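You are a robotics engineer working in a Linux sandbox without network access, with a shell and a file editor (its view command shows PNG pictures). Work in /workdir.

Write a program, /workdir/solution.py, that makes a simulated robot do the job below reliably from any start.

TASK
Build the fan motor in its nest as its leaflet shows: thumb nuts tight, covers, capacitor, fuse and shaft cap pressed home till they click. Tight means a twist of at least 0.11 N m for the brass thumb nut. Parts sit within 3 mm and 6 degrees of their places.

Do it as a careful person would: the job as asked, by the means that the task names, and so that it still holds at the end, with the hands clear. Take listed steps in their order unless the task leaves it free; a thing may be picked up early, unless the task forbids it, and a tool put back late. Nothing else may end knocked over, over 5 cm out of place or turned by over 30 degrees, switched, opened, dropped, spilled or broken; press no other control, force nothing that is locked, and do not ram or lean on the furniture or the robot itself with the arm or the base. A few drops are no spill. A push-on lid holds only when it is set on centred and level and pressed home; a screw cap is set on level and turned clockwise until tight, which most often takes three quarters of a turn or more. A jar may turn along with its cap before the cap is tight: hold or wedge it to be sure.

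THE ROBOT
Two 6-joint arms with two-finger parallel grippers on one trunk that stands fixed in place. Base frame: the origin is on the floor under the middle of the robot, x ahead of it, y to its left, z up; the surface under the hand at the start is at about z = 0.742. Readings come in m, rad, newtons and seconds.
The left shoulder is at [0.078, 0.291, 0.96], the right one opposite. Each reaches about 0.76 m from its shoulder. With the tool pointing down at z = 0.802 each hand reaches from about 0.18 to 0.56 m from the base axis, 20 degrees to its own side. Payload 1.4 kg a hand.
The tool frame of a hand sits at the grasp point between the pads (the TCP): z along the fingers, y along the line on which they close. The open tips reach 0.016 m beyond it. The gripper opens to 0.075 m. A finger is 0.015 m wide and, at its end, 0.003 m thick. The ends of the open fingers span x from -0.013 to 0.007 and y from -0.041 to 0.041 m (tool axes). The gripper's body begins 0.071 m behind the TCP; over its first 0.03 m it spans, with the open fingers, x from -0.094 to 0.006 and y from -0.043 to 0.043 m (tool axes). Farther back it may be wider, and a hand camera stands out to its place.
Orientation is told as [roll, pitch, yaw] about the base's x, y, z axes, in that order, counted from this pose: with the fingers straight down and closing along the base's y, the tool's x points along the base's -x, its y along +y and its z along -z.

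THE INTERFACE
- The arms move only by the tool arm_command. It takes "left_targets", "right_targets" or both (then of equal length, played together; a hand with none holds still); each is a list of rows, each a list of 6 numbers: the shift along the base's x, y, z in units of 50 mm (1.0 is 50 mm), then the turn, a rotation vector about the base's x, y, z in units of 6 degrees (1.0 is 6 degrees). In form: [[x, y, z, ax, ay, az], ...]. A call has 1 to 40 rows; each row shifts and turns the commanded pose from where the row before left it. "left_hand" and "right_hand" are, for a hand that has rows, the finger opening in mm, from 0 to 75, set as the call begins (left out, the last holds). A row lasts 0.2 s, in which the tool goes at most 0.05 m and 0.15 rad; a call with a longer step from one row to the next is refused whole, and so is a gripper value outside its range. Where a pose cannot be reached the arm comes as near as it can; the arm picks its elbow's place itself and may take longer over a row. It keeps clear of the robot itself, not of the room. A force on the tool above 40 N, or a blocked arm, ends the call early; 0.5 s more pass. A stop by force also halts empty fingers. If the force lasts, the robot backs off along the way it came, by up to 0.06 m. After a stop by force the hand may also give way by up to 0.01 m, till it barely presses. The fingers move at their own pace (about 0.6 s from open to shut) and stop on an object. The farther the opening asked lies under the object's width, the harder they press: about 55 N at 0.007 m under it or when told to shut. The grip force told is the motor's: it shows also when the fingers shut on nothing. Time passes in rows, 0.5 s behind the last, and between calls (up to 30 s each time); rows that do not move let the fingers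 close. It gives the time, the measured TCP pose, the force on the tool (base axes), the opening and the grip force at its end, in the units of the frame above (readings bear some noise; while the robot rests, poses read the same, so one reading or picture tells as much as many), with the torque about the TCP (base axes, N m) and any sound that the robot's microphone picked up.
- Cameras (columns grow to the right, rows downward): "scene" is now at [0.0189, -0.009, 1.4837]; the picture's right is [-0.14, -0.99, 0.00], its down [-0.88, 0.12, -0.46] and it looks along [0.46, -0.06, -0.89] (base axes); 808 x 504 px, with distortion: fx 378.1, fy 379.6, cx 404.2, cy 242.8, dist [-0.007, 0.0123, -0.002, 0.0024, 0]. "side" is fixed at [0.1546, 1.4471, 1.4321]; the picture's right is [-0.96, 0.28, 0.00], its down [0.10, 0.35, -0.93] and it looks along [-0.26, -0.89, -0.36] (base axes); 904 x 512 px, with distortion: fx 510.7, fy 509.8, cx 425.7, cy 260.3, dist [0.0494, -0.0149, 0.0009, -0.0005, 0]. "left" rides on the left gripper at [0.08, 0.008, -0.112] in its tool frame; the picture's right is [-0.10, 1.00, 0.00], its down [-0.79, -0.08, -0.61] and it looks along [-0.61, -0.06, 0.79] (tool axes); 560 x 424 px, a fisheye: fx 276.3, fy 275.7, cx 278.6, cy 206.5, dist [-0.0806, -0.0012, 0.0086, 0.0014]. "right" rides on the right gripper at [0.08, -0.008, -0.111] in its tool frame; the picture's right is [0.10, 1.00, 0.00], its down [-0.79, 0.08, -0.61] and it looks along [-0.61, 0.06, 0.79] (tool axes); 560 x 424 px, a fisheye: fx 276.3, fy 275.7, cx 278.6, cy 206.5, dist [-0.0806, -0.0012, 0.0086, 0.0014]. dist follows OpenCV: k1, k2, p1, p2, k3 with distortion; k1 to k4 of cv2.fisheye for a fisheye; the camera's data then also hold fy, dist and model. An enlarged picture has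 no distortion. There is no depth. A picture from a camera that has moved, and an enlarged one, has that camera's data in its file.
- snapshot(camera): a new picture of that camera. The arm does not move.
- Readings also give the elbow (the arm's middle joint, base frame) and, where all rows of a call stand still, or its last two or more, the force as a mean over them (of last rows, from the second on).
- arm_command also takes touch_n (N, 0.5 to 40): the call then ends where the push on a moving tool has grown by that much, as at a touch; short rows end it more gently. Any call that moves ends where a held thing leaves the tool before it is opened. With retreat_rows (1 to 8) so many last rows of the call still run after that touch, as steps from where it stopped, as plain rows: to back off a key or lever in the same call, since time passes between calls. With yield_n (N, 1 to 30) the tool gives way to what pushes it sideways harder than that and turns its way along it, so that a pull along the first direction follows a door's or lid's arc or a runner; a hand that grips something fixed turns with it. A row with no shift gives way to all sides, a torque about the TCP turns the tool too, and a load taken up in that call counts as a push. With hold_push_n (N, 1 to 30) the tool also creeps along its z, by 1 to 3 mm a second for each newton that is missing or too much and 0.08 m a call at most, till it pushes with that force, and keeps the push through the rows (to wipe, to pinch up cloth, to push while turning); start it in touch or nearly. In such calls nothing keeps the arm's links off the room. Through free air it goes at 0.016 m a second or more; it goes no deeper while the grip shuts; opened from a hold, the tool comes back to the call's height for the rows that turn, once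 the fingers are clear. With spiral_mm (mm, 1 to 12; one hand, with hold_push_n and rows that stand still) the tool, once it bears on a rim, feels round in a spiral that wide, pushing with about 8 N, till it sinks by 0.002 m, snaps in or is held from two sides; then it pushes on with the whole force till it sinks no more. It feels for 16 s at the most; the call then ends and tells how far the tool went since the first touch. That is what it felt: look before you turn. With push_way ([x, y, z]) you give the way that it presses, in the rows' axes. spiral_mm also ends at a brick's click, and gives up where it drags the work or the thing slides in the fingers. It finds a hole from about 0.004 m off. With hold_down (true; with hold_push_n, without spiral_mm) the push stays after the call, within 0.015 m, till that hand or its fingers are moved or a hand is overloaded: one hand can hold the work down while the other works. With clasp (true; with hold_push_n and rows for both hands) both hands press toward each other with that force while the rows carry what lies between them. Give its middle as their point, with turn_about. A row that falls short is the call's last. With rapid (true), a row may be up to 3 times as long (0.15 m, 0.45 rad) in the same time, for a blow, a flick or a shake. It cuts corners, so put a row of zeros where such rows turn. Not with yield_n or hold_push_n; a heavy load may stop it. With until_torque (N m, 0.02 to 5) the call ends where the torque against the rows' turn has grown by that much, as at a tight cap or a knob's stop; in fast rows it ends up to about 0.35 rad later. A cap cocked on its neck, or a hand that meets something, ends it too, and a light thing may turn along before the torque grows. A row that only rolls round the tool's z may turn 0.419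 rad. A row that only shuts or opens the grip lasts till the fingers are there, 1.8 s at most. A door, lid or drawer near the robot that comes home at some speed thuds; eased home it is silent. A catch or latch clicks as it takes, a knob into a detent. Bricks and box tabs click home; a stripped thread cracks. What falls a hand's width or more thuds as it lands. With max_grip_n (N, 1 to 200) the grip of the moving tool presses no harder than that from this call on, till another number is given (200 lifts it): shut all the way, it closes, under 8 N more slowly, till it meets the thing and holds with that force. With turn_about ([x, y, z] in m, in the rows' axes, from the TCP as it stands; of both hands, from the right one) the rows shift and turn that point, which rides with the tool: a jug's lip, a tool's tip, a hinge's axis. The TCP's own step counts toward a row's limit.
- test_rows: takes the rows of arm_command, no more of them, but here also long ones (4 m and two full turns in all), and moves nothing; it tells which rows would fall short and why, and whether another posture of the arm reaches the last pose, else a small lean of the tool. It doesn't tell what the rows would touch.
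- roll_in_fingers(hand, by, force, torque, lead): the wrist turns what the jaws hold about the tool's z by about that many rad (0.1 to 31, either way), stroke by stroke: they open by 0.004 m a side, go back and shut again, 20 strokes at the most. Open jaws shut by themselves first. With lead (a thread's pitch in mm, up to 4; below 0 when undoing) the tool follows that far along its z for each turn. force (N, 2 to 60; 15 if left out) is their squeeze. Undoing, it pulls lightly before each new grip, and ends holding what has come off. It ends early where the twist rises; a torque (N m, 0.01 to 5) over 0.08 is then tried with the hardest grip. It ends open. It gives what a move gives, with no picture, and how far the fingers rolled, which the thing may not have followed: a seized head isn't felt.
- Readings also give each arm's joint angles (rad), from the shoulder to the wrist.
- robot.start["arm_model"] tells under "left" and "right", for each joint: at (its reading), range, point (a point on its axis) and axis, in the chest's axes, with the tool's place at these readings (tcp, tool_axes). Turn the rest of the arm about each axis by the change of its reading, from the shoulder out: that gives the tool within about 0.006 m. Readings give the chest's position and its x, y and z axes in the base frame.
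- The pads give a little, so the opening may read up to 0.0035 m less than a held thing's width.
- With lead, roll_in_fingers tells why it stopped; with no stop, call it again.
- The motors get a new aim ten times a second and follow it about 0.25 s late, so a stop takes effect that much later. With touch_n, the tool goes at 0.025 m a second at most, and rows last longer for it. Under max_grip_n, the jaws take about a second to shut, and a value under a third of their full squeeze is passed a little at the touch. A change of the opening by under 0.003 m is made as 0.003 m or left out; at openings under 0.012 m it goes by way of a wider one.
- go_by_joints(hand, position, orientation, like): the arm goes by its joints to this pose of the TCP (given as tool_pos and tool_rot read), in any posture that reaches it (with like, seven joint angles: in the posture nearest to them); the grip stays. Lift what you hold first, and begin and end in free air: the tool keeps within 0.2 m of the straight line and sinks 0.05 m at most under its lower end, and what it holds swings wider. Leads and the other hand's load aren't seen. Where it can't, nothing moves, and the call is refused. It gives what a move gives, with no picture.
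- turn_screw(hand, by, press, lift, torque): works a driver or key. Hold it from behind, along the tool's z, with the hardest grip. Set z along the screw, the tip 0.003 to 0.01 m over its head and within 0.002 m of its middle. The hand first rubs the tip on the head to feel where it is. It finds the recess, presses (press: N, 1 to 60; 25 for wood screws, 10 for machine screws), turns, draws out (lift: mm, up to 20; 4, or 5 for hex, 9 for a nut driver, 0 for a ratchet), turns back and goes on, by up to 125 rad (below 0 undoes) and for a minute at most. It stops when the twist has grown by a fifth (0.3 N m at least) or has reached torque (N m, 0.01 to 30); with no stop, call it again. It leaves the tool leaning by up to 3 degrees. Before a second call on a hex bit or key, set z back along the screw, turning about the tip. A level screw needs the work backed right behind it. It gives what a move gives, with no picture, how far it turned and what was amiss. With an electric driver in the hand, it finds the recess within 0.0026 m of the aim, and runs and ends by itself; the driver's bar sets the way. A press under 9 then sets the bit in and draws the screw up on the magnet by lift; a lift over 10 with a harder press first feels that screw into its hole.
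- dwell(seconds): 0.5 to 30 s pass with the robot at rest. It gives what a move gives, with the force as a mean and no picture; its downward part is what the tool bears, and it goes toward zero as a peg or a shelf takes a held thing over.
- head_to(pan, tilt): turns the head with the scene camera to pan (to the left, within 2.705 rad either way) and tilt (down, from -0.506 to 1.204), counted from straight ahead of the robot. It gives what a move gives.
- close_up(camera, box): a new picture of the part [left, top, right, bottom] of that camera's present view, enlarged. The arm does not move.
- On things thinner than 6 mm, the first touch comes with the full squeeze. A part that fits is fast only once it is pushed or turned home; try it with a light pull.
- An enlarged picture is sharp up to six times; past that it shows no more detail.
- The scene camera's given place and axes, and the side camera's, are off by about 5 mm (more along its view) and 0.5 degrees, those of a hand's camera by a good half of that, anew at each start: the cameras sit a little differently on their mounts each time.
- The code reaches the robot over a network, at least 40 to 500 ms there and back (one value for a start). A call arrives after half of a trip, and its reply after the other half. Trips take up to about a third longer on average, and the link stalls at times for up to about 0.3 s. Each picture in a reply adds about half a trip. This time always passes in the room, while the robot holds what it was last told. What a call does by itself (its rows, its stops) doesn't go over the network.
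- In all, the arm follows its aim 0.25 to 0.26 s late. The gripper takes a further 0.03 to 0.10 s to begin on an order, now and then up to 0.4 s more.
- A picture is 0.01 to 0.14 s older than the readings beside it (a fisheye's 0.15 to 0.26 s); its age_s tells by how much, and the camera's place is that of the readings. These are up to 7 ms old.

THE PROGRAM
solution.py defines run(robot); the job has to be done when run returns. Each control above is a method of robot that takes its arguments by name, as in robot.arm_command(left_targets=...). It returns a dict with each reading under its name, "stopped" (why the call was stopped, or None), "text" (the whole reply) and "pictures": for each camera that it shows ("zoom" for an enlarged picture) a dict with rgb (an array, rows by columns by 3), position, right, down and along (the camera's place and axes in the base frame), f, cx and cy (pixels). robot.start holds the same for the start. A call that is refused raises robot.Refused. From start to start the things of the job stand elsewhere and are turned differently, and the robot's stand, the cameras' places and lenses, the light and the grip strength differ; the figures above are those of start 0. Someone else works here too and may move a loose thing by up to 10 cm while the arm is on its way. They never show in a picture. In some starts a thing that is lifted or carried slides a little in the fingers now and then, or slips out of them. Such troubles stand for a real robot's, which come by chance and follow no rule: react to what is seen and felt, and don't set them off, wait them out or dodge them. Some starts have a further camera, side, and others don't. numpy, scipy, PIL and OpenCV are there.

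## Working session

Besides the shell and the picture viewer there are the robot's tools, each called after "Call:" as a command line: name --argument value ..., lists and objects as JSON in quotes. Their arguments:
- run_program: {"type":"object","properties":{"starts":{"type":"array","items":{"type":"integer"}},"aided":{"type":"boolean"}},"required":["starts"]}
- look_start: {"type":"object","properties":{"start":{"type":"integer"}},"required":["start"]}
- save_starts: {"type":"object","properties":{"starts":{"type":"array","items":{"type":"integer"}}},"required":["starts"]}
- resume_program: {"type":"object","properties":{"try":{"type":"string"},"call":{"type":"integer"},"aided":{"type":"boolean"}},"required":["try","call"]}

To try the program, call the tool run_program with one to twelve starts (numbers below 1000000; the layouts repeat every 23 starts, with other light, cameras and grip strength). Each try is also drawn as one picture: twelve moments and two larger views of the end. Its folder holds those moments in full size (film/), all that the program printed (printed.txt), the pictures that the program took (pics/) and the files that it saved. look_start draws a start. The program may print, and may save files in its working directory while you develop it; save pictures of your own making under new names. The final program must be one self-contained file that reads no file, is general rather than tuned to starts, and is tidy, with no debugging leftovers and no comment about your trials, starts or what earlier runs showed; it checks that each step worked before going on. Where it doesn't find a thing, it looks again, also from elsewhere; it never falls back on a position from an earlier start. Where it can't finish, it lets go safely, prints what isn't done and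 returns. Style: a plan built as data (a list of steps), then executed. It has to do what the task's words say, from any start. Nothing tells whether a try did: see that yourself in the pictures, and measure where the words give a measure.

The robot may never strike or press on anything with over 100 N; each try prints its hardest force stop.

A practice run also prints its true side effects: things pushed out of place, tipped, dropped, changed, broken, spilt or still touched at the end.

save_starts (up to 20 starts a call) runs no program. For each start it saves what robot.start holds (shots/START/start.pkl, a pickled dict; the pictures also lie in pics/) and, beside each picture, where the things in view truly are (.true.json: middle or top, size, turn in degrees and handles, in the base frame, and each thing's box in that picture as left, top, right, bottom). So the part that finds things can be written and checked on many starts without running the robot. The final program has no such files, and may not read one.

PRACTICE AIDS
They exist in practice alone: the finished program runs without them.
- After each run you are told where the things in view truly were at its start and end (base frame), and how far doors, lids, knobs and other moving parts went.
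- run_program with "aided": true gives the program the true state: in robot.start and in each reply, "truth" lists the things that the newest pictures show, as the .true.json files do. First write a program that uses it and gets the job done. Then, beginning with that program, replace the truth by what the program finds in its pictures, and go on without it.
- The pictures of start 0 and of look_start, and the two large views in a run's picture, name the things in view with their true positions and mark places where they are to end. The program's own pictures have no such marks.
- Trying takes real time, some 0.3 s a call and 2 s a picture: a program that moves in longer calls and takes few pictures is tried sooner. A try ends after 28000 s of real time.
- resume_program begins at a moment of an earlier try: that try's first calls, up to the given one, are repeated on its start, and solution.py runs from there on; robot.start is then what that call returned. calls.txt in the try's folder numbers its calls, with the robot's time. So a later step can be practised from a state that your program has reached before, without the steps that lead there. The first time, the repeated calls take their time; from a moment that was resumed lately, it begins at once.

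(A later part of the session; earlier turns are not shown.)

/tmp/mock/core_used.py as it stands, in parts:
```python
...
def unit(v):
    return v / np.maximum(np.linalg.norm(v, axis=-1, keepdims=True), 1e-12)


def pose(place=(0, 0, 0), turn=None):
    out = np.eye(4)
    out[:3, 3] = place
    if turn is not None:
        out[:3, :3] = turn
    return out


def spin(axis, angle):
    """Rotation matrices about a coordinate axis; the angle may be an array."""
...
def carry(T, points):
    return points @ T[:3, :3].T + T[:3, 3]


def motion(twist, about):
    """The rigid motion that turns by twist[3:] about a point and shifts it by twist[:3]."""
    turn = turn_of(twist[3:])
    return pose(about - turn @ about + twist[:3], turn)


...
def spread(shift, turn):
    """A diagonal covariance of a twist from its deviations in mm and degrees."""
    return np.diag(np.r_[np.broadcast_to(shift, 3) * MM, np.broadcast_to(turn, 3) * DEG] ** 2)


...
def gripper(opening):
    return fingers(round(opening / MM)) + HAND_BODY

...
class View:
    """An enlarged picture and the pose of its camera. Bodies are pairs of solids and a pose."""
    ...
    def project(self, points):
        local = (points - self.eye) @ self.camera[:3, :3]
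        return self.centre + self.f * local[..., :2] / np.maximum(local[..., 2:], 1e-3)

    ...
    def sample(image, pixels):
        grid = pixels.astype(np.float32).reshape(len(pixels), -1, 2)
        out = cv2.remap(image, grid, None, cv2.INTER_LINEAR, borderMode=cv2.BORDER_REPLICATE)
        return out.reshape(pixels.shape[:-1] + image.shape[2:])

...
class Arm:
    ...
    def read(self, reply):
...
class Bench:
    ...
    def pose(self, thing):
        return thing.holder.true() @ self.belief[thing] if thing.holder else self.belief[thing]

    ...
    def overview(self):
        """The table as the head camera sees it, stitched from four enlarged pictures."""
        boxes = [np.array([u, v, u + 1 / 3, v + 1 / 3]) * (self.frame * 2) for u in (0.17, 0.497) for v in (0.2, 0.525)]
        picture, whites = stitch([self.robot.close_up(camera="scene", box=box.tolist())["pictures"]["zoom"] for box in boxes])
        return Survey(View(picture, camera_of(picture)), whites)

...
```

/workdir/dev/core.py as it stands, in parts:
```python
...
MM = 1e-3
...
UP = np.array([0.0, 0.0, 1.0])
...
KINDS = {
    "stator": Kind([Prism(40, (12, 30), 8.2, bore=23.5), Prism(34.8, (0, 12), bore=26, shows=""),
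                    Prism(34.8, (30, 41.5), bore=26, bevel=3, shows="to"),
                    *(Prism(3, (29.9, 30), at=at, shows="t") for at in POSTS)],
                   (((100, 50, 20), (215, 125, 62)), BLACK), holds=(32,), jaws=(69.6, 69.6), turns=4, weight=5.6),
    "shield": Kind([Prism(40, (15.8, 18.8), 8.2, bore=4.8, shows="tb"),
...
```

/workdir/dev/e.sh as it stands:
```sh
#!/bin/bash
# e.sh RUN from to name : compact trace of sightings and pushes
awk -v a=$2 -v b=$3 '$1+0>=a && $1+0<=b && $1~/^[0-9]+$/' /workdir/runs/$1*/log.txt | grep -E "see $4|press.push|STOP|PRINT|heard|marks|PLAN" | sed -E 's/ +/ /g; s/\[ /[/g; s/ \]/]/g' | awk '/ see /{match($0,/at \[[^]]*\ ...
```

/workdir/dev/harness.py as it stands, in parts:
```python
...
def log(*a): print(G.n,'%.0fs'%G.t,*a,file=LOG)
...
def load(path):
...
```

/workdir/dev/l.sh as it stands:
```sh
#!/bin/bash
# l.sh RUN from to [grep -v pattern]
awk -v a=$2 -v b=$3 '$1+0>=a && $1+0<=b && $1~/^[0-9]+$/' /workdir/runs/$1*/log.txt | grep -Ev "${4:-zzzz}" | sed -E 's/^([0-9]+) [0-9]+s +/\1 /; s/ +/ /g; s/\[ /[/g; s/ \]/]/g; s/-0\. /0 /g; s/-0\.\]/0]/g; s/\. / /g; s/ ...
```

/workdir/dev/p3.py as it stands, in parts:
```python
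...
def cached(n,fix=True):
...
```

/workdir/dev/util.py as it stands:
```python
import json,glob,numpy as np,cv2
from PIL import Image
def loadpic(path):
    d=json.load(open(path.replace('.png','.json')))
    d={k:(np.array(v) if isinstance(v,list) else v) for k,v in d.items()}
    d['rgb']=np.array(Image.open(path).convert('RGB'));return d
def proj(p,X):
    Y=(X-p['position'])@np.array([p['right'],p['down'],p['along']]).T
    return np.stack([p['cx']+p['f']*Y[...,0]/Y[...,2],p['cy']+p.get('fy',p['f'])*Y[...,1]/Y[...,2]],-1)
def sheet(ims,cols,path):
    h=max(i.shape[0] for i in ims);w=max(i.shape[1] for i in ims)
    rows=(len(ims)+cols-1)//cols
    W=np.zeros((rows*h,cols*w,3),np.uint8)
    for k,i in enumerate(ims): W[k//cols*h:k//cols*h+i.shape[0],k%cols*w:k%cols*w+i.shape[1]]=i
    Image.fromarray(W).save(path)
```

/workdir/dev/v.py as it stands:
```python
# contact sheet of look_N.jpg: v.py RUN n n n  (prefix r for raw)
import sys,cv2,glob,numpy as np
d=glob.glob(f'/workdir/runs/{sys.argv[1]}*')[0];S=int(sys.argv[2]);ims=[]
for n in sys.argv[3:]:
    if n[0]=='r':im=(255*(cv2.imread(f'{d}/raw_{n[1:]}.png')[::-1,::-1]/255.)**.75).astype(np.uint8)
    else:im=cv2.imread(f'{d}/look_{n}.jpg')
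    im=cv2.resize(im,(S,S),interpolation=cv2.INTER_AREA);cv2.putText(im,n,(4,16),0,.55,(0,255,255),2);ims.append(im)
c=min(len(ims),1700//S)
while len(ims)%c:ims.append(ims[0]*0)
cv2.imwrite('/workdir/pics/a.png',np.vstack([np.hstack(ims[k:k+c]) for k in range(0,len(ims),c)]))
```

View /workdir/pics/a.png

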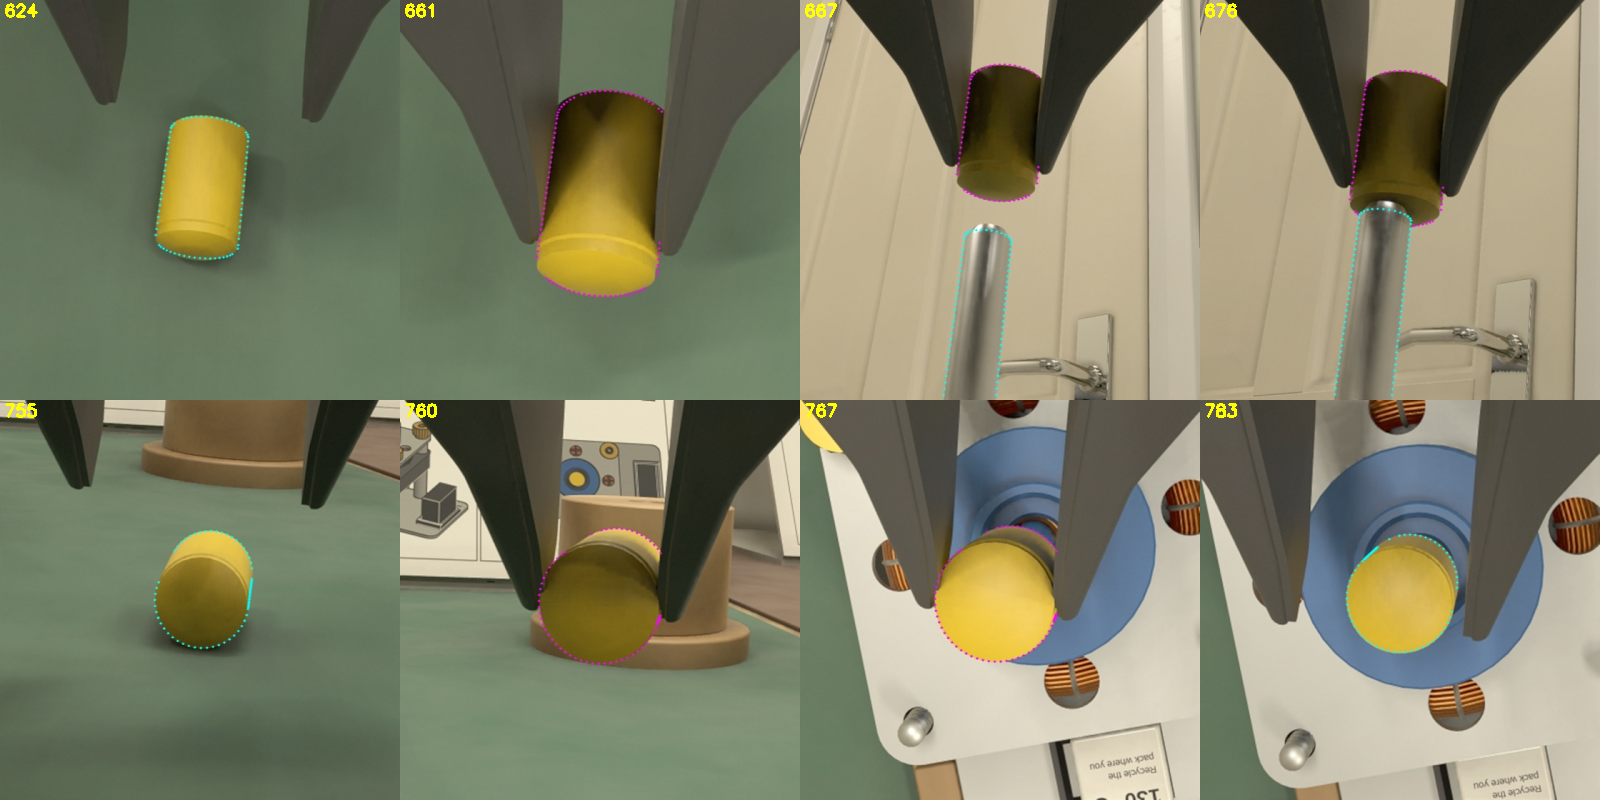

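```bash
cd /workdir; bash dev/l.sh 032_start24 46 101 'see nest|stops so far' | sed 's/np.float64//g'; ls runs/032_start24/look_* | sed 's/.*look_//; s/.jpg//' | sort -n | awk '$1>24 && $1<110 || $1>322 && $1<342' | tr '\n' ' '
```

```text
46 r home_in.nudge 2 tcp [332 -504.9 761.1] F [0.1 -0.2 0.2] w35.9 g0 
47 r take.grip 2 tcp [333 -506.9 760.9] F [-0.1 -0.9 -0.5] w21.1 g56 
48 r take.settle 20 at [212.6 -133.7 42.6] tilt [49.2 -29.4] yaw -24.8 F [-0.3 -0.6 -0.3] w21.1 g56 
49 see fuse ok sup 0.77 n247 d [0.4 0.1 0] [5.8 -5.1 0.6] at [212.3 -133.3 43.7] tilt [49.2 -28.6] yaw 138.1
51 r travel.settle 44 at [134 -38.6 22.5] tilt [0 -0.2] yaw 75.3 F [-0.7 0.2 -1.4] w21.1 g56 
52 see fuse ok sup 0.82 n260 d [-1.5 0.3 0.1] [0.1 0 0] at [133.7 -39.6 22.6] tilt [0.1 -0.2] yaw 75.3
53 STOPPED stopped in row 8 (right hand): the force on the tool passed its limit at 43 N (the readings are from after the stop); the commanded pose is
54 r set_aside.glide 8 at [134.3 -39.7 15.3] tilt [-0.4 -0.9] yaw 75.3 F [-0.1 -0.2 1.1] w21.1 g56 
55 r set_aside.let_go 2 tcp [427.7 -407.2 779.4] F [-0.5 -0.4 -0.7] w21.1 g56 
56 r let_go.grip 2 tcp [427.9 -406.9 779.4] F [-0.2 -0.2 -0.8] w35.9 g0 
57 r let_go.glide 10 tcp [428 -406 812.3] F [0 -0.1 0.3] w35.9 g0 
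57 PLAN fuse right pitch 12>12 final True cost 2.7 open 36 goal at [-66 0 13] tilt [0 0] yaw -0.0
58 r travel.settle 30 tcp [428.9 -408.2 804.2] F [-0.5 0.3 0.9] w35.9 g0 
59 see fuse ok sup 0.52 n180 d [19.8 -3.6 -2.6] [-1.2 -0.8 7.3] at [135.3 -30.3 -0.1] tilt [-0.6 0.2] yaw 82.4
60 r approach.settle 17 tcp [438.1 -408.3 801.2] F [0.6 -0.4 0.3] w35.9 g0 
61 see fuse ok sup 0.57 n218 d [0.9 -0.4 0] [0.1 0.3 0.1] at [135.7 -29.4 -0.1] tilt [-0.5 0.3] yaw 82.5
61 marks [(-0.25), (-0.18), (-0.13), (-0.19)] 
62 r take.glide 10 tcp [446 -411.3 771.8] F [0.1 -0.8 0.5] w35.9 g0 
63 r home_in.nudge 2 tcp [446.9 -410.3 767.6] F [-1.1 1.1 0.5] w35.9 g0 
64 r take.grip 2 tcp [448.5 -411 767.6] F [-0.9 -0.1 0.7] w20.8 g56 
65 r take.settle 20 at [135.1 -29.3 36.1] tilt [-0.6 0.1] yaw 82.4 F [-0.6 -0.4 0.2] w20.8 g56 
66 see fuse ok sup 0.56 n192 d [10.5 -0.9 -7.6] [2.4 2.9 0.9] at [135.3 -22.4 31.5] tilt [1.7 3.2] yaw 83.4
66 PLAN fuse right pitch 12>12 final True cost 2.4 open 28 goal at [-66 0 13.5] tilt [-4 0] yaw -180.0
68 r travel.settle 43 at [-66 1.1 27] tilt [-4 0] yaw -179.9 F [-1.8 0.6 -0.1] w20.8 g55 
70 see fuse ok sup 0.57 n167 d [0 2.7 -2.9] [-0.3 -0.2 0.1] at [-66.9 5.2 25.8] tilt [-4.6 -0.6] yaw -179.7
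71 r line_up.settle 16 at [-66 0.5 25.7] tilt [-3.9 0] yaw -179.9 F [-0.7 0.2 0] w20.8 g56 
73 see fuse ok sup 0.56 n174 d [0 1.6 -1.6] [0 -0.1 0] at [-66.3 0.5 24.9] tilt [-4 -0.1] yaw -179.9
74 r enter.rub 19 at [-65.9 -0.5 12.1] tilt [-4 0.3] yaw -179.9 F [0.1 -1.1 -0.3] w20.8 g56 
76 see fuse ok sup 0.56 n157 d [0 0.4 -0.6] [-0.4 -0.1 -0.2] at [-66.1 -0.3 11.5] tilt [-4.4 0.2] yaw 180.0
77 r lower.rub 16 at [-65.8 -1.6 10.6] tilt [-4 0.4] yaw -179.8 F [-0.1 -0.2 0.7] w20.8 g56 
78 r do.let_go 2 tcp [478.7 -221.5 785.2] F [-0.9 0.8 -0.9] w20.8 g56 
79 r let_go.grip 2 tcp [479.5 -221.1 785.3] F [-0.3 0 0.3] w27.8 g0 
80 r let_go.glide 8 tcp [477 -221.2 804] F [-0.1 0.1 -0.5] w27.8 g0 
81 r inspect.settle 16 tcp [475.7 -220.7 801.8] F [0.7 0.2 -0.9] w27.8 g0 
83 see fuse ok sup 0.56 n246 d [-1.8 0.9 -1.2] [2.9 -1.3 -0.8] at [-66.7 -1.4 12.7] tilt [2.9 -1.3] yaw 179.2
83 ==== STEP 4 press the fuse home
84 r thumb.settle 17 tcp [480.8 -207.9 805.6] F [0 -0.9 -1] w27.8 g0 
85 r thumb.grip 2 tcp [480.6 -207.6 805.6] F [-0.1 -0.3 0.6] w0.0 g43 
87 r thumb.rub 19 tcp [476.8 -206.8 791.6] F [1 -0.5 0.4] w0.0 g43 
88 r press.push 3 tcp [476.6 -206.9 791.3] F [-0.7 0.6 -0.1] w0.0 g43 
89 r press.push 3 tcp [476.6 -206.8 790.9] F [0.5 -0.3 4.3] w0.0 g43 
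90 r press.push 3 tcp [476.4 -206.9 790.4] F [-1 0.2 9.1] w0.0 g43 
91 r press.push 3 tcp [476.1 -206.9 789.8] F [0.3 0.1 13.6] w0.0 g43 
92 r press.push 3 tcp [476 -207.5 789.5] F [-0.8 -0.6 19] w0.0 g43 
93 r press.push 3 tcp [475.6 -207.2 789.2] F [0.8 0.6 22.4] w0.0 g44 
94 r press.push 3 tcp [474.6 -207 788.7] F [-1.4 0 25.8] w0.0 g44 
95 r press.push 4 tcp [475.3 -208.6 791.8] F [-1 -1.2 -0.9] w0.0 g43 
96 r thumb.grip 2 tcp [475.8 -207.9 792.3] F [-0.4 -1 0.6] w28.1 g0 
97 r thumb.glide 7 tcp [475.3 -207.1 807.9] F [2.3 -0.2 -0.5] w28.1 g0 
98 r inspect.settle 16 tcp [474.2 -207.3 808.3] F [-0.2 0.5 -0.4] w28.1 g0 
100 see fuse NO sup 0.48 n244 d [-3.1 1.2 -0.7] [4 -0.7 -0.7] at [-66 0 13] tilt [0 0] yaw -180.0
100 see fuse NO sup 0.48 n253 d [-3.1 -3.5 3.5] [-7.6 0.8 0] at [-66 0 13] tilt [0 0] yaw -180.0
100 PRINT Trouble: the fuse is not in its seat
101 r clear_hands.park 30 tcp [90.5 -517.8 996.1] F [-0.1 -1.6 -0.1] w28.1 g0 
26 31 34 40 42 49 52 59 61 66 69 70 72 73 75 76 82 83 86 99 100 324 326 
```

```bash
cd /workdir; python dev/v.py 032_start24 400 26 34 42 49 52 61 76 83 324 326;  bash dev/l.sh 032_start24 24 45 'see nest|stops so far|nudge|let_go' | sed 's/np.float64//g'
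```

```text
24 offsets right [6.6 -22.2 21.8 -50.4 29.4 -96.4] trim [-0.4 -1 -0.6 -0.4 1.2 -1.6]
24 ==== STEP 3 set the fuse in
24 PLAN fuse right pitch 10>10 final False cost 12.8 open 36 goal at [214 -133.4 7] tilt [49.8 -28.4] yaw 150.1
25 r travel.settle 23 tcp [348.8 -384.6 795.4] F [-0.2 -1.1 0.4] w35.9 g0 
26 see fuse ok sup 0.77 n185 d [-0.3 0 -0.7] [0.2 -0.2 0.2] at [114 -136.4 7] tilt [-40.1 40.9] yaw 120.0
26 marks [(-0.2), (-0.33), (-0.34), (-0.3)] 
27 r take.glide 10 tcp [353.6 -382.5 763.3] F [0.2 -0.3 0.3] w35.9 g0 
29 r take.grip 2 tcp [352.4 -380.9 760.2] F [-0.7 -0.5 -0.2] w21.1 g56 
30 r take.settle 20 at [114 -136.6 40.5] tilt [-40.1 40.9] yaw 146.2 F [-0.3 -0.6 -0.1] w21.1 g56 
31 see fuse ok sup 0.65 n195 d [0.2 0.5 0.3] [-0.7 1.1 0.3] at [113.6 -136.3 41.2] tilt [-40.3 40.7] yaw -60.6
33 r travel.settle 44 at [214.9 -132.2 26.4] tilt [49.7 -28.4] yaw 26.7 F [-0.8 1.8 -1.3] w21.1 g56 
34 see fuse ok sup 0.77 n190 d [-0.3 -1 -1] [-2 0 0.7] at [215.6 -132.4 25.4] tilt [50.1 -27.8] yaw 1.9
35 r set_aside.glide 7 at [213.4 -133.5 9.1] tilt [49.7 -28.5] yaw -41.8 F [-1.2 1.9 2.5] w21.1 g56 
38 PLAN fuse right pitch -34>56 final False cost 9.1 open 36 goal at [133.9 -39.8 0] tilt [0 0] yaw -104.7
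39 r travel.settle 27 tcp [323.8 -525.8 789.5] F [-0.7 1.3 -0.5] w35.9 g0 
40 see fuse ok sup 0.69 n203 d [0.3 1.7 5.1] [-1.3 0.3 -1.1] at [211.1 -134.6 7] tilt [49.2 -29.4] yaw -37.9
41 r approach.settle 16 tcp [322.2 -522.3 791] F [0.7 -0.3 0.3] w35.9 g0 
42 see fuse ok sup 0.68 n197 d [0.6 0.3 1.4] [-0.2 0.1 0.1] at [210.9 -134.6 7.1] tilt [49.2 -29.4] yaw -41.3
42 marks [(-0.47), (-0.52), (-0.44), (-0.44)] 
43 r take.glide 10 tcp [335 -510.7 766.2] F [0 -0.1 0.1] w35.9 g0 
```

View /workdir/pics/a.png

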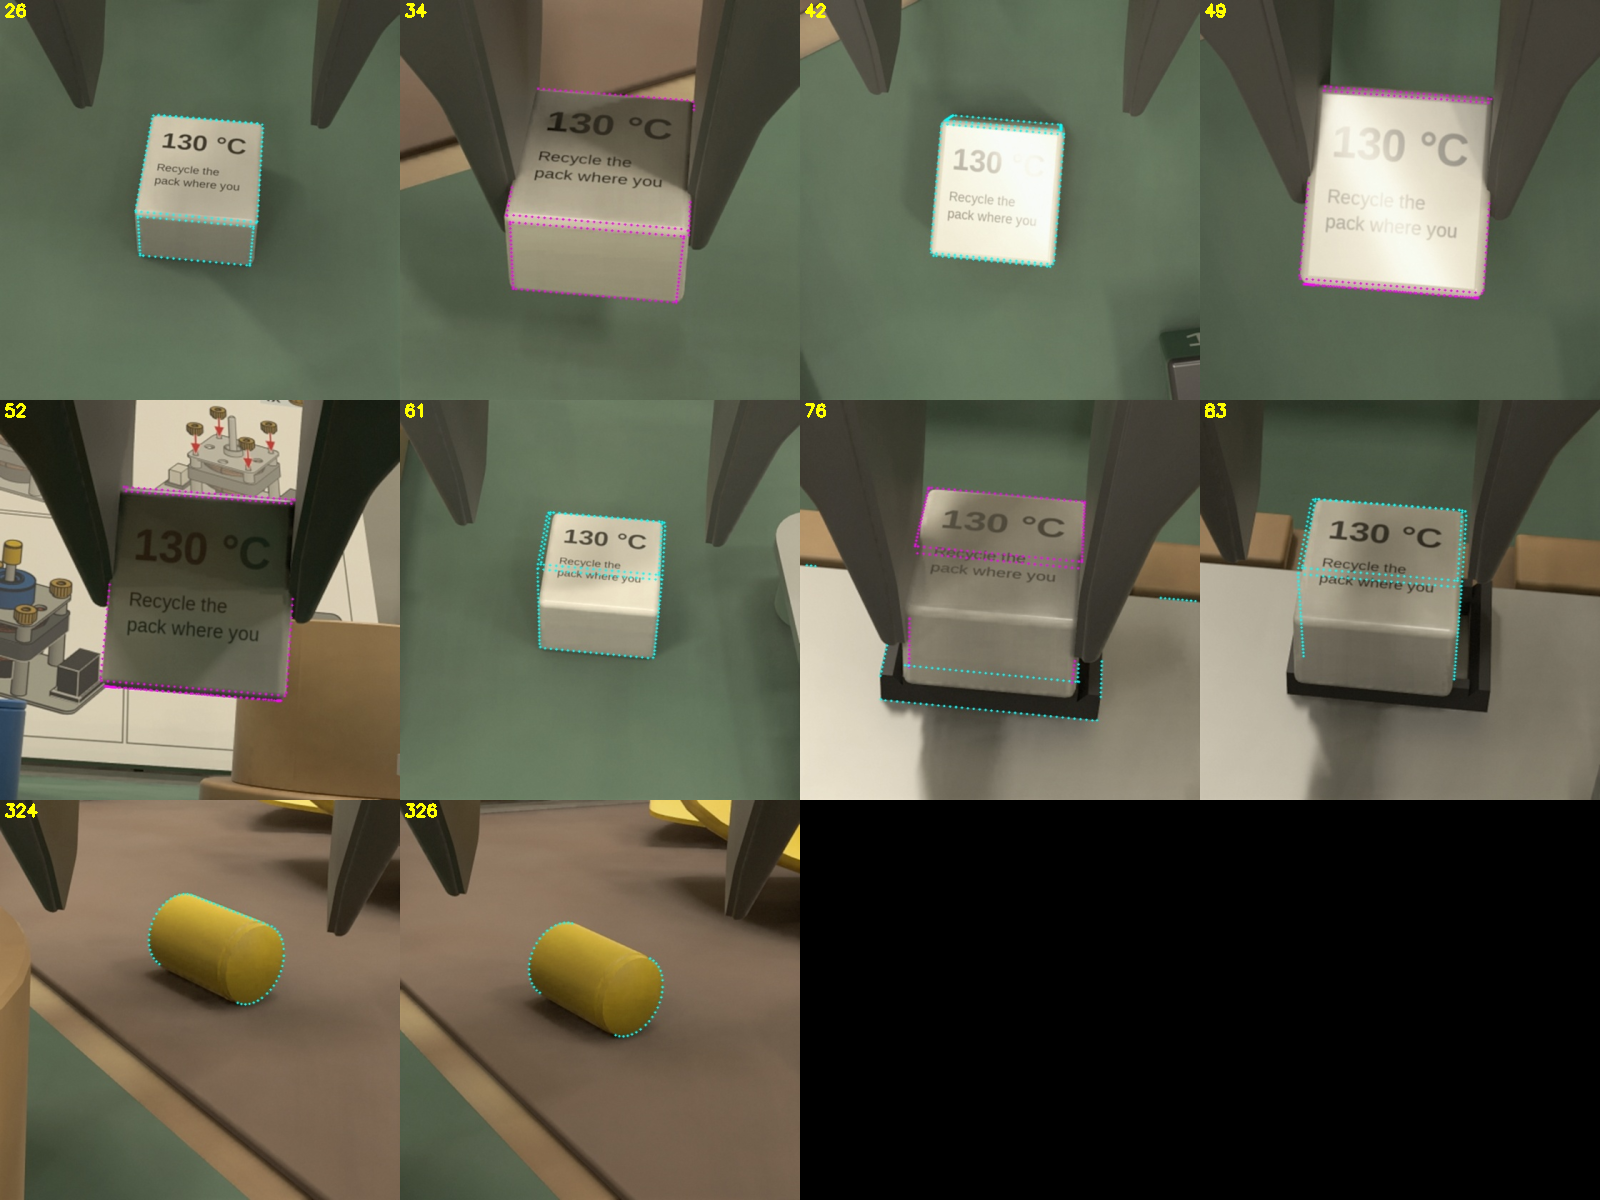

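```bash
cd /workdir
cat dev/p5.sh; cat dev/p1.py | head -40; python - <<'EOF'
import pickle
d=pickle.load(open('/workdir/runs/007_start0/data.pkl','rb'));print(type(d),len(d),[ (x[0] if isinstance(x,tuple) else list(x)[:6]) for x in d][:40] if isinstance(d,list) else list(d))
EOF
```

```text
cd /workdir/dev; (python p5.py 0 2 4 6 8 10 12 14 16 18 > /tmp/o1 2>&1 & python p5.py 1 3 5 7 9 11 13 15 17 19 > /tmp/o2 2>&1; wait); cat /tmp/o1 /tmp/o2 | sort -n
python -c "
import cv2,numpy as np
I=[cv2.imread(f'/tmp/mk{n}.png') for n in range(20)];cv2.imwrite('/workdir/pics/a.png',np.vstack([np.hstack(I[k:k+3]+[I[0]*0]*(k+3-len(I) if k+3>len(I) else 0)) for k in range(0,20,3)]))"
from c2 import *
import time,os
NAMES=['fuse','capacitor','bush','felt ring','black cover','spacer','stator','rotor','spacer','shield','nut','nut','nut','nut','bush','felt ring','blue cover','shaft cap']
class Fake:
    def __init__(s,n):
        s.start=pickle.load(open(f'/workdir/shots/{n}/start.pkl','rb'));s.k=-1
        d=glob.glob(f'/workdir/runs/009_start{n}/data.pkl')+glob.glob(f'/workdir/runs/031_start{n+23}/data.pkl')
        s.tiles=pickle.load(open(d[0],'rb'))['tiles'] if d else [loadpic(f) for f in sorted(glob.glob(f'/workdir/runs/004_start{n}/pics/*zoom.png'))]
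    def close_up(s,camera,box): s.k+=1;return {'pictures':{'zoom':s.tiles[s.k%4]}}
def bench(n):
    B=Bench(Fake(n),NAMES);B.survey();return B
if __name__=='__main__':
  ims=[]
  for n in map(int,sys.argv[1:]):
    t0=time.time();B=bench(n);TR=truth(n);out=[];V=B.overview().view
    for t in B.things[1:]:
        if t.lost:out.append(t.name+' LOST');continue
        c=carry(B.pose(t),t.kind.middle);d=[np.linalg.norm(c-x['centre']) for x in TR if NM.get(x['name'],x['name'])==t.name]
        if d and min(d)>.02:out.append(t.name+' off %.0f'%(min(d)*1e3))
        if (B.pose(t)[2,2]<.5) and not t.kind.lies:out.append(t.name+' lying')
    print(n,out,len(B.clutter),'%.1fs'%(time.time()-t0))
    bs=B.bodies(B.present());im=draw(V,bs,(),1,gap=4)
    for P,c in((carry(B.leaflet,LEAFLET_FACE[::7]),(0,0,255)),(B.clutter[:len(B.clutter)//2]*[1,1,0]+[0,0,.742],(255,0,0))):
        for u in V.project(P):cv2.circle(im,tuple(u.astype(int)),1,c,-1)
    for t in B.present():
        if t.kind.marks:cv2.circle(im,tuple(V.project(carry(B.pose(t),UP*t.kind.height*1.2)).astype(int)),4,(0,255,255),-1)
    for p in free_spots(B,B.things[1],8):cv2.circle(im,tuple(V.project(p).astype(int)),8,(255,255,0),2)
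    ims.append(crop(V,im,bs,1,pad=70,size=640))
  sheet(ims[:4],2,'/workdir/pics/a.png')
<class 'dict'> 2 ['log', 'pics']
```

```bash
cd /workdir; cat dev/p5.py; python - <<'EOF'
import pickle,cv2,numpy as np
d=pickle.load(open('/workdir/runs/007_start0/data.pkl','rb'))['pics']
print(type(d),len(d))
it=list(d.items()) if isinstance(d,dict) else d
x=it[0];print(type(x),[type(y) for y in x])
ims=[]
for x in it:
    tag=x[0] if not isinstance(x,dict) else x.get('tag')
    if 'cap' in str(tag):
        p=[y for y in (x if not isinstance(x,dict) else [x]) if isinstance(y,dict) and 'rgb' in y][0];ims.append(cv2.resize(p['rgb'][::-1,::-1,::-1],(250,250)))
cv2.imwrite('/workdir/pics/a.png',np.hstack(ims));print(len(ims))
EOF
```

```text
# survey check for marked parts: crops of cap/fuse/capacitor + top sightings; refreshes /tmp/sv*.pkl
from p3 import *
from util import sheet
LOG=[]
_ex=Survey.examine
def ex(s,*a,**k):
    r=_ex(s,*a,**k);LOG.append((r,len(a)>4));return r
Survey.examine=ex
for n in map(int,sys.argv[1:]):
    LOG.clear();B=Bench(Fake(n),NAMES);B.survey();V=B.overview().view;TR=truth(n)
    pickle.dump(([None if t.lost else B.pose(t) for t in B.things],B.leaflet,B.clutter,B.free,B.unseen),open(f'/tmp/sv{n}.pkl','wb'))
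    out=[];ims=[]
    for t in B.things[1:]:
        if t.lost:out.append(t.name+' LOST');continue
        c=carry(B.pose(t),t.kind.middle);d=[np.linalg.norm(c-x['centre']) for x in TR if NM.get(x['name'],x['name'])==t.name]
        if d and min(d)>.02:out.append(t.name+' off %.0f'%(min(d)*1e3))
        if (B.pose(t)[2,2]<.5) and not t.kind.lies:out.append(t.name+' lying')
    for nm in ('shaft cap','fuse','capacitor'):
        t=[t for t in B.things if t.name==nm][0]
        if t.lost:ims.append(np.zeros((130,130,3),np.uint8));continue
        T=B.pose(t);u=V.project(carry(T,t.kind.middle));M=np.array([[1.5,0,65-1.5*u[0]],[0,1.5,65-1.5*u[1]]]);im=cv2.warpAffine(V.rgb,M,(130,130),flags=cv2.INTER_CUBIC)
        for p in V.project(V.edges([(t.kind.solids,T)],(),5)[0]):im[int(p[1]*1.5+M[1,2]+.5)%130,int(p[0]*1.5+M[0,2]+.5)%130]=(255,0,255)
        p=V.project(carry(T,UP*t.kind.height*1.3))*1.5+M[:,2];cv2.circle(im,(int(p[0]),int(p[1])),3,(0,255,255),-1);cv2.putText(im,str(n),(2,14),0,.5,(255,255,255));ims.append(im)
        L=sorted([(r.score,th,r.middle) for r,th in LOG if r.kind is t.kind],key=lambda x:-x[0]);keep=[]
        for s,th,m in L:
            if all(np.linalg.norm(m-k[2])>.01 for k in keep):keep.append((s,th,m))
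        if keep[0][0]<.45 or keep[1][0]>.15:out.append(nm[:5]+' '+' '.join('%.2f%s(%.2f,%.2f)'%(s,'t'*th,*m[:2]) for s,th,m in keep[:3]))
    cv2.imwrite(f'/tmp/mk{n}.png',np.hstack(ims)[...,::-1]);print(n,out,flush=True)
<class 'list'> 40
<class 'dict'> [<class 'str'>, <class 'str'>, <class 'str'>, <class 'str'>, <class 'str'>, <class 'str'>, <class 'str'>, <class 'str'>, <class 'str'>, <class 'str'>, <class 'str'>, <class 'str'>]
2
```

View /workdir/pics/a.png

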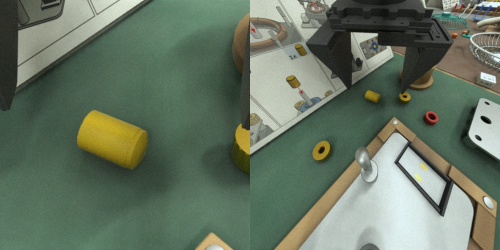

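```bash
cd /workdir/dev; cat > p9.py <<'EOF'
from p3 import *
ims=[];D=[]
for n in range(20):
    B=cached(n,False);V=B.overview().view;t=[t for t in B.things if t.name=='shaft cap'][0];T=B.pose(t)
    D.append((V.rgb,V.f,V.centre,V.camera,{t.name:B.pose(t) for t in B.things if t.kind.marks}))
    u=V.project(carry(T,t.kind.middle));M=np.array([[3,0,65-3*u[0]],[0,3,65-3*u[1]]]);im=cv2.warpAffine(V.rgb,M,(130,130),flags=cv2.INTER_CUBIC)
    p=V.project(carry(T,UP*t.kind.height*1.3))*3+M[:,2];cv2.circle(im,(int(p[0]),int(p[1])),3,(0,255,255),-1);cv2.putText(im,str(n),(2,14),0,.5,(255,255,255));ims.append(im)
pickle.dump(D,open('/tmp/heads.pkl','wb'))
cv2.imwrite('/workdir/pics/a.png',np.vstack([np.hstack(ims[:10]),np.hstack(ims[10:])])[...,::-1])
EOF
python p9.py
```

```text
(no output)
```

View /workdir/pics/a.png

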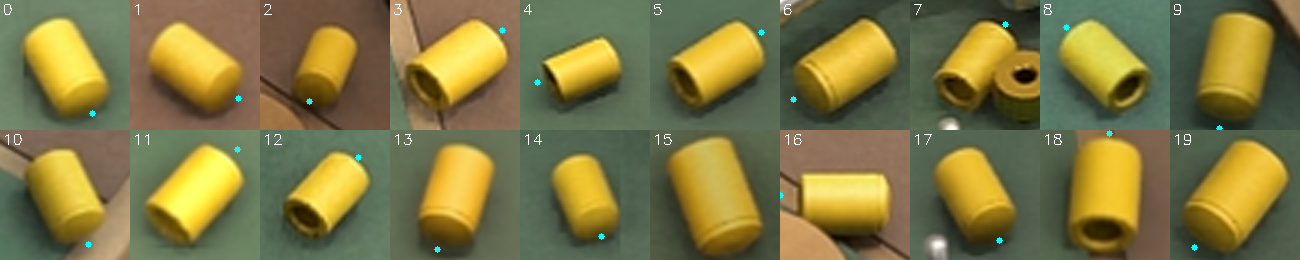

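```bash
cd /workdir/dev; cat ld.py; cat > m1.py <<'EOF'
from p3 import *
import re
def meas(V,kind,T):
    if kind is KINDS['shaft cap']:
        P=np.array([(x,y,0) for x in(-1.5,0,1.5) for y in(-1.5,0,1.5)],float);R=5.8*spin(2,np.arange(16)*np.pi/8)[:,:,0];faces=[(P,R,-UP)]
    else:
        x,y,z=(9,11,(19,25)) if kind is KINDS['capacitor'] else (7,7,(16.5,20.5))
        faces=[]
        for s in(1,-1):
            P=np.array([(s*x,a,u) for a in np.linspace(-y,y,15) for u in np.linspace(*z,5)]);faces.append((P,P,np.array([s,0,0.])))
    for P,R,N in faces:
        P,R=carry(T,P*MM),carry(T,R*MM);f=(T[:3,:3]@N)@unit(V.eye-P.mean(0))
        if f>.15:
            a,b=(V.sample(V.tones,V.project(X))[:,0] for X in(P,R));own=np.median(b)
            return np.sqrt(np.mean(((a-own)/(own+20))**2)),f
    return None
def four_(V,k,T):
    r=[meas(V,k,T@motion(np.r_[0,0,0,np.pi*j/2,0,0],k.middle)) for j in ((0,1,2,3) if k is KINDS['fuse'] else (0,2))]
    return '/'.join('-' if x is None else '%.0f'%(x[0]*100) for x in r)+'@%.1f'%max([x[1] for x in r if x] or [0])
D=pickle.load(open('/tmp/heads.pkl','rb'))
for nm in('shaft cap','fuse','capacitor'):
    print(nm,' '.join('%d:%s'%(n,four_(View(dict(rgb=rgb,f=f,cx=c[0],cy=c[1]),cam),KINDS[nm],P[nm])) for n,(rgb,f,c,cam,P) in enumerate(D)))
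for d in sorted(glob.glob('/workdir/runs/032*')):
    out=[]
    for l in open(d+'/log.txt'):
        if ' marks ' in l:
            n=int(l.split()[0]);p,cam,H,w,nm,T=pickle.load(open(f'{d}/v_{n}.pkl','rb'));p['rgb']=cv2.imread(f'{d}/raw_{n}.png')[...,::-1];V=View(p,cam);k=KINDS[nm]
            fit=V.fit([(k.solids,T)],[],carry(T,k.middle),spread((4,4,1),(1,1,4)),.012);out.append('%d%s:%s'%(n,nm[0],four_(V,k,fit.motion@T)))
    print(d[-2:],' '.join(out))
EOF
python m1.py
```

```text
import sys,os,glob;sys.path.insert(0,'/workdir/dev')
os.makedirs('/tmp/ld',exist_ok=True);os.chdir('/tmp/ld')
from harness import *
from util import sheet
def rd(r): return glob.glob(f'/workdir/runs/{r}*')[0]
def st(r,n): s=load(glob.glob(f'{rd(r)}/state_*_{n}.pkl')[0]);return G.B,s
def vw(r,n):
    p,cam,tool,w,name,T=pickle.load(open(f'{rd(r)}/v_{n}.pkl','rb'));p['rgb']=cv2.imread(f'{rd(r)}/raw_{n}.png')[...,::-1].copy()
    return View(p,cam),tool,w,name,T
shaft cap 0:-/9@0.5 1:-/8@0.5 2:-/8@0.7 3:27/-@0.5 4:-/11@0.2 5:24/-@0.5 6:-/6@0.4 7:30/-@0.6 8:47/-@0.5 9:-/11@0.4 10:-/10@0.5 11:12/-@0.4 12:33/-@0.5 13:-/11@0.5 14:-/11@0.6 15:-/9@0.3 16:-/-@0.0 17:-/11@0.6 18:37/-@0.6 19:-/8@0.5
fuse 0:9/6/2/6@0.8 1:10/7/4/7@0.8 2:11/8/6/7@0.9 3:7/5/3/5@0.9 4:5/7/5/3@0.7 5:10/9/4/8@0.7 6:12/9/6/10@0.8 7:11/8/5/7@0.8 8:9/7/3/6@0.9 9:11/8/5/7@0.8 10:11/8/5/7@0.9 11:3/2/0/2@0.9 12:12/8/5/9@0.9 13:7/6/3/5@0.9 14:10/7/5/6@0.8 15:10/8/3/7@0.8 16:7/5/2/5@0.8 17:12/8/6/7@0.8 18:11/8/5/8@0.8 19:7/6/6/11@0.7
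capacitor 0:22/17@0.9 1:23/20@0.8 2:20/8@0.8 3:20/14@0.9 4:19/13@0.9 5:26/16@0.9 6:26/17@0.9 7:24/21@0.8 8:21/19@0.7 9:24/16@0.9 10:18/8@0.9 11:13/11@0.9 12:13/9@0.9 13:21/16@0.8 14:23/18@0.9 15:22/18@0.8 16:17/12@0.9 17:22/11@0.9 18:18/8@0.9 19:28/19@0.8
24 26f:28/15/11/20@0.8 42f:9/3/5/10@1.0 61f:7/44/1/39@0.6 113c:69/46@1.0 127c:84/56@0.6 624s:13/-@0.3 640s:15/-@0.2 655s:18/-@0.2 755s:-/10@1.0
32 30f:17/12/7/16@0.3 50f:28/19/14/17@0.8 91c:50/76@0.9 109c:14/20@1.0 123c:95/51@0.7
46 27f:26/16/12/17@0.8 44f:25/15/10/17@0.7 59f:24/13/10/19@1.0 76c:210/87@0.9 90c:-/-@0.0 193c:34/15@0.2 704s:-/19@1.0
57 29f:19/11/7/13@0.3 45f:31/19/11/16@0.8 80c:149/66@0.8 96c:19/17@1.0
```

```bash
cd /workdir; for r in 24 32 57; do grep -h ' marks ' runs/032_start$r/log.txt | sed 's/np.float64//g; s/[()]//g; s/ [0-9]*s  *marks//' | tr '\n' ' '; echo; done; python dev/v.py 032_start32 300 30 91 109 123 ; cp pics/a.png /tmp/a1.png; python dev/v.py 032_start57 300 29 80 96 238; python -c "
import cv2,numpy as np;cv2.imwrite('pics/a.png',np.vstack([cv2.imread('/tmp/a1.png')[:300,:1200],cv2.imread('pics/a.png')[:300,:1200]]))"
```

```text
26 [-0.2, -0.33, -0.34, -0.3]  42 [-0.47, -0.52, -0.44, -0.44]  61 [-0.25, -0.18, -0.13, -0.19]  113 [0.26, 0.15, -0.24, 0.07]  127 [0.06, 0.03, -0.11, 0.03]  624 [-0.05, 0.0, 0.0, 0.0]  640 [-0.03, 0.0, 0.0, 0.0]  655 [-0.05, 0.0, 0.0, 0.0]  755 [0.0, 0.0, -0.3, 0.0]  
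30 [0.41, 0.45, 0.44, 0.4]  50 [-0.2, -0.28, -0.32, -0.28]  91 [1.25, 0.29, 1.17, 0.29]  109 [-0.28, -0.32, -0.31, -0.36]  123 [0.0, -0.02, -0.09, -0.01]  
29 [0.52, 0.53, 0.51, 0.51]  45 [-0.22, -0.27, -0.28, -0.28]  80 [1.55, 0.66, 0.11, 0.54]  96 [-0.24, -0.17, -0.38, -0.32]  
```

View /workdir/pics/a.png

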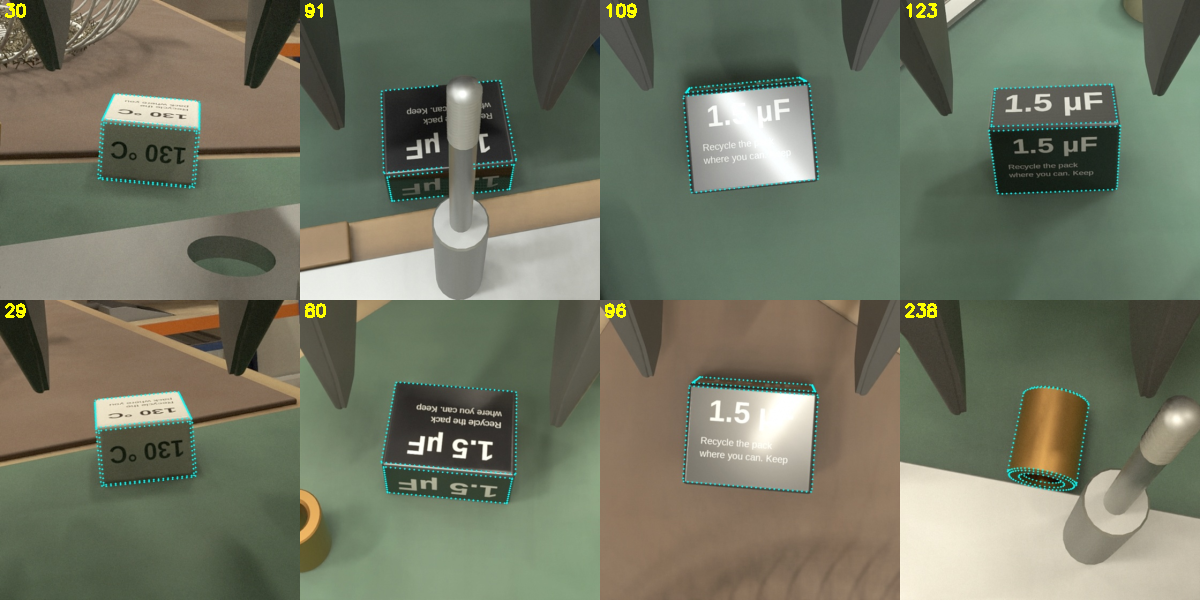

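```bash
cd /workdir/dev; python - <<'EOF'
s=open('m1.py').read()
a=s.index('def meas');b=s.index('def four_')
s=s[:a]+'''LAG=float(sys.argv[1]);PC=float(sys.argv[2])
def meas(V,kind,T):
    if kind is KINDS['shaft cap']:
        U=spin(2,np.arange(16)*np.pi/8)[:,:,0];faces=[(U*1.,U*5.6,-UP)]
    else:
        x,y,z=(9,11,(20,24)) if kind is KINDS['capacitor'] else (7,7,(17.3,19.8))
        faces=[]
        for s in(1,-1):
            P=np.array([(s*x,a,u) for a in np.linspace(-y,y,29) for u in np.linspace(*z,4)]);faces.append((P-[0,LAG/2,0],P+[0,LAG/2,0],np.array([s,0,0.])))
    for P,R,N in faces:
        P,R=carry(T,P*MM),carry(T,R*MM);f=(T[:3,:3]@N)@unit(V.eye-P.mean(0))
        if f>.15:
            a,b=(V.sample(V.tones,V.project(X))[:,0] for X in(P,R))
            return np.percentile(np.abs(a-b)/(np.maximum(a,b)+20),PC),f
    return None
'''+s[b:]
s=s.replace("'%.0f'%(x[0]*100)","'%.0f'%(x[0]*1000)").replace("+'@%.1f'%max([x[1] for x in r if x] or [0])","")
s=s.replace("fit=V.fit([(k.solids,T)],[],carry(T,k.middle),spread((4,4,1),(1,1,4)),.012);","fit=V.fit([(k.solids,T)],[(gripper(w)[:3],H)],carry(T,k.middle),spread((4,4,2),(1,1,4)),.012);")
open('m1.py','w').write(s)
EOF
python m1.py 1.2 55
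```

```text
shaft cap 0:-/198 1:-/198 2:-/191 3:260/- 4:-/193 5:250/- 6:-/173 7:285/- 8:480/- 9:-/159 10:-/171 11:152/- 12:322/- 13:-/164 14:-/177 15:-/175 16:-/- 17:-/232 18:392/- 19:-/163
fuse 0:38/15/1/29 1:36/27/2/36 2:46/32/4/63 3:28/20/2/26 4:27/24/20/3 5:56/23/5/39 6:67/27/6/60 7:39/37/3/46 8:51/27/3/35 9:41/32/3/46 10:49/24/2/47 11:13/2/1/1 12:42/30/3/54 13:33/21/2/27 14:32/26/2/42 15:55/28/4/38 16:39/14/2/24 17:51/37/3/52 18:48/32/1/58 19:34/5/49/42
capacitor 0:126/18 1:143/30 2:137/14 3:138/24 4:125/16 5:191/26 6:193/29 7:141/15 8:128/20 9:144/16 10:114/8 11:84/17 12:89/14 13:137/19 14:128/14 15:142/37 16:112/10 17:139/22 18:111/8 19:173/19
24 26f:235/17/10/129 42f:18/5/6/50 61f:12/14/6/28 113c:273/36 127c:408/33 624s:106/- 640s:105/- 655s:113/- 755s:-/180
32 30f:21/83/18/99 50f:228/88/22/60 91c:329/104 109c:77/35 123c:325/45
46 27f:221/14/9/112 44f:210/14/13/115 59f:205/10/5/65 76c:621/84 90c:-/- 193c:303/72 704s:-/238
57 29f:25/88/13/83 45f:231/150/12/39 80c:550/83 96c:50/29
```

```bash
cd /workdir/dev; python - <<'EOF'
s=open('m1.py').read()
a=s.index('def meas');b=s.index('D=pickle')
s=s[:a]+'''def meas(V,kind,T):
    if kind is KINDS['shaft cap']:
        U=spin(2,np.arange(16)*np.pi/8)[:,:,0];faces=[(U*3.,U*5.3,-UP,1),(U*3.+UP*21.5,U*5.3+UP*21.5,UP,-1)]
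    else:
        x,y,z=(9,11,(19,25)) if kind is KINDS['capacitor'] else (7,7,(15,20))
        faces=[]
        for s in(1,-1):
          for zz,sg in((z,1),((2,6),-1)):
            P=np.array([(s*x,a,u) for a in np.linspace(-y,y,21) for u in np.linspace(*zz,6)]);faces.append((P-[0,LAG/2,0],P+[0,LAG/2,0],np.array([s,0,0.]),sg))
    sc=0
    for P,R,N,sg in faces:
        P,R=carry(T,P*MM),carry(T,R*MM);f=(T[:3,:3]@N)@unit(V.eye-P.mean(0))
        if f>.15:
            a,b=(V.sample(V.tones,V.project(X))[:,0] for X in(P,R))
            sc+=sg*np.log((np.percentile(np.abs(a-b)/(np.maximum(a,b)+20),PC)+.01)/.25)
    return sc
def four_(V,k,T):
    r=[meas(V,k,T@motion(np.r_[0,0,0,np.pi*j/2,0,0],k.middle)) for j in ((0,1,2,3) if k is KINDS['fuse'] else (0,2))]
    return '/'.join('%.0f'%(x*10) for x in r[:3 if len(r)==2 else 4][:1 if len(r)==2 else 4])
'''+s[b:]
open('m1.py','w').write(s)
EOF
python m1.py 1.2 75
```

```text
shaft cap 0:5 1:5 2:5 3:1 4:5 5:2 6:6 7:2 8:5 9:7 10:8 11:-0 12:3 13:8 14:7 15:7 16:0 17:4 18:3 19:7
fuse 0:18/-2/-9/8 1:17/2/-7/5 2:18/-0/-4/7 3:17/3/-7/6 4:6/13/1/-4 5:18/1/-10/9 6:18/-2/-8/9 7:17/2/-6/5 8:17/1/-11/3 9:19/1/-5/8 10:18/2/-7/9 11:11/1/-7/5 12:18/1/-6/8 13:17/2/-6/5 14:17/2/-6/7 15:20/-0/-11/6 16:16/1/-10/7 17:19/2/-8/6 18:20/0/-9/8 19:1/-2/8/18
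capacitor 0:24 1:24 2:23 3:23 4:26 5:28 6:26 7:26 8:25 9:25 10:25 11:20 12:20 13:27 14:25 15:25 16:22 17:28 18:23 19:26
24 26f:25/-1/-8/23 42f:16/-12/3/21 61f:2/-5/-8/3 113c:33 127c:35 624s:-14 640s:-9 655s:-10 755s:6
32 30f:23/5/8/7 50f:23/15/-5/1 91c:13 109c:8 123c:27
46 27f:28/1/-7/19 44f:25/1/-9/19 59f:32/1/-2/25 76c:26 90c:0 193c:30 704s:3
57 29f:25/2/9/10 45f:28/18/-11/5 80c:25 96c:12
```

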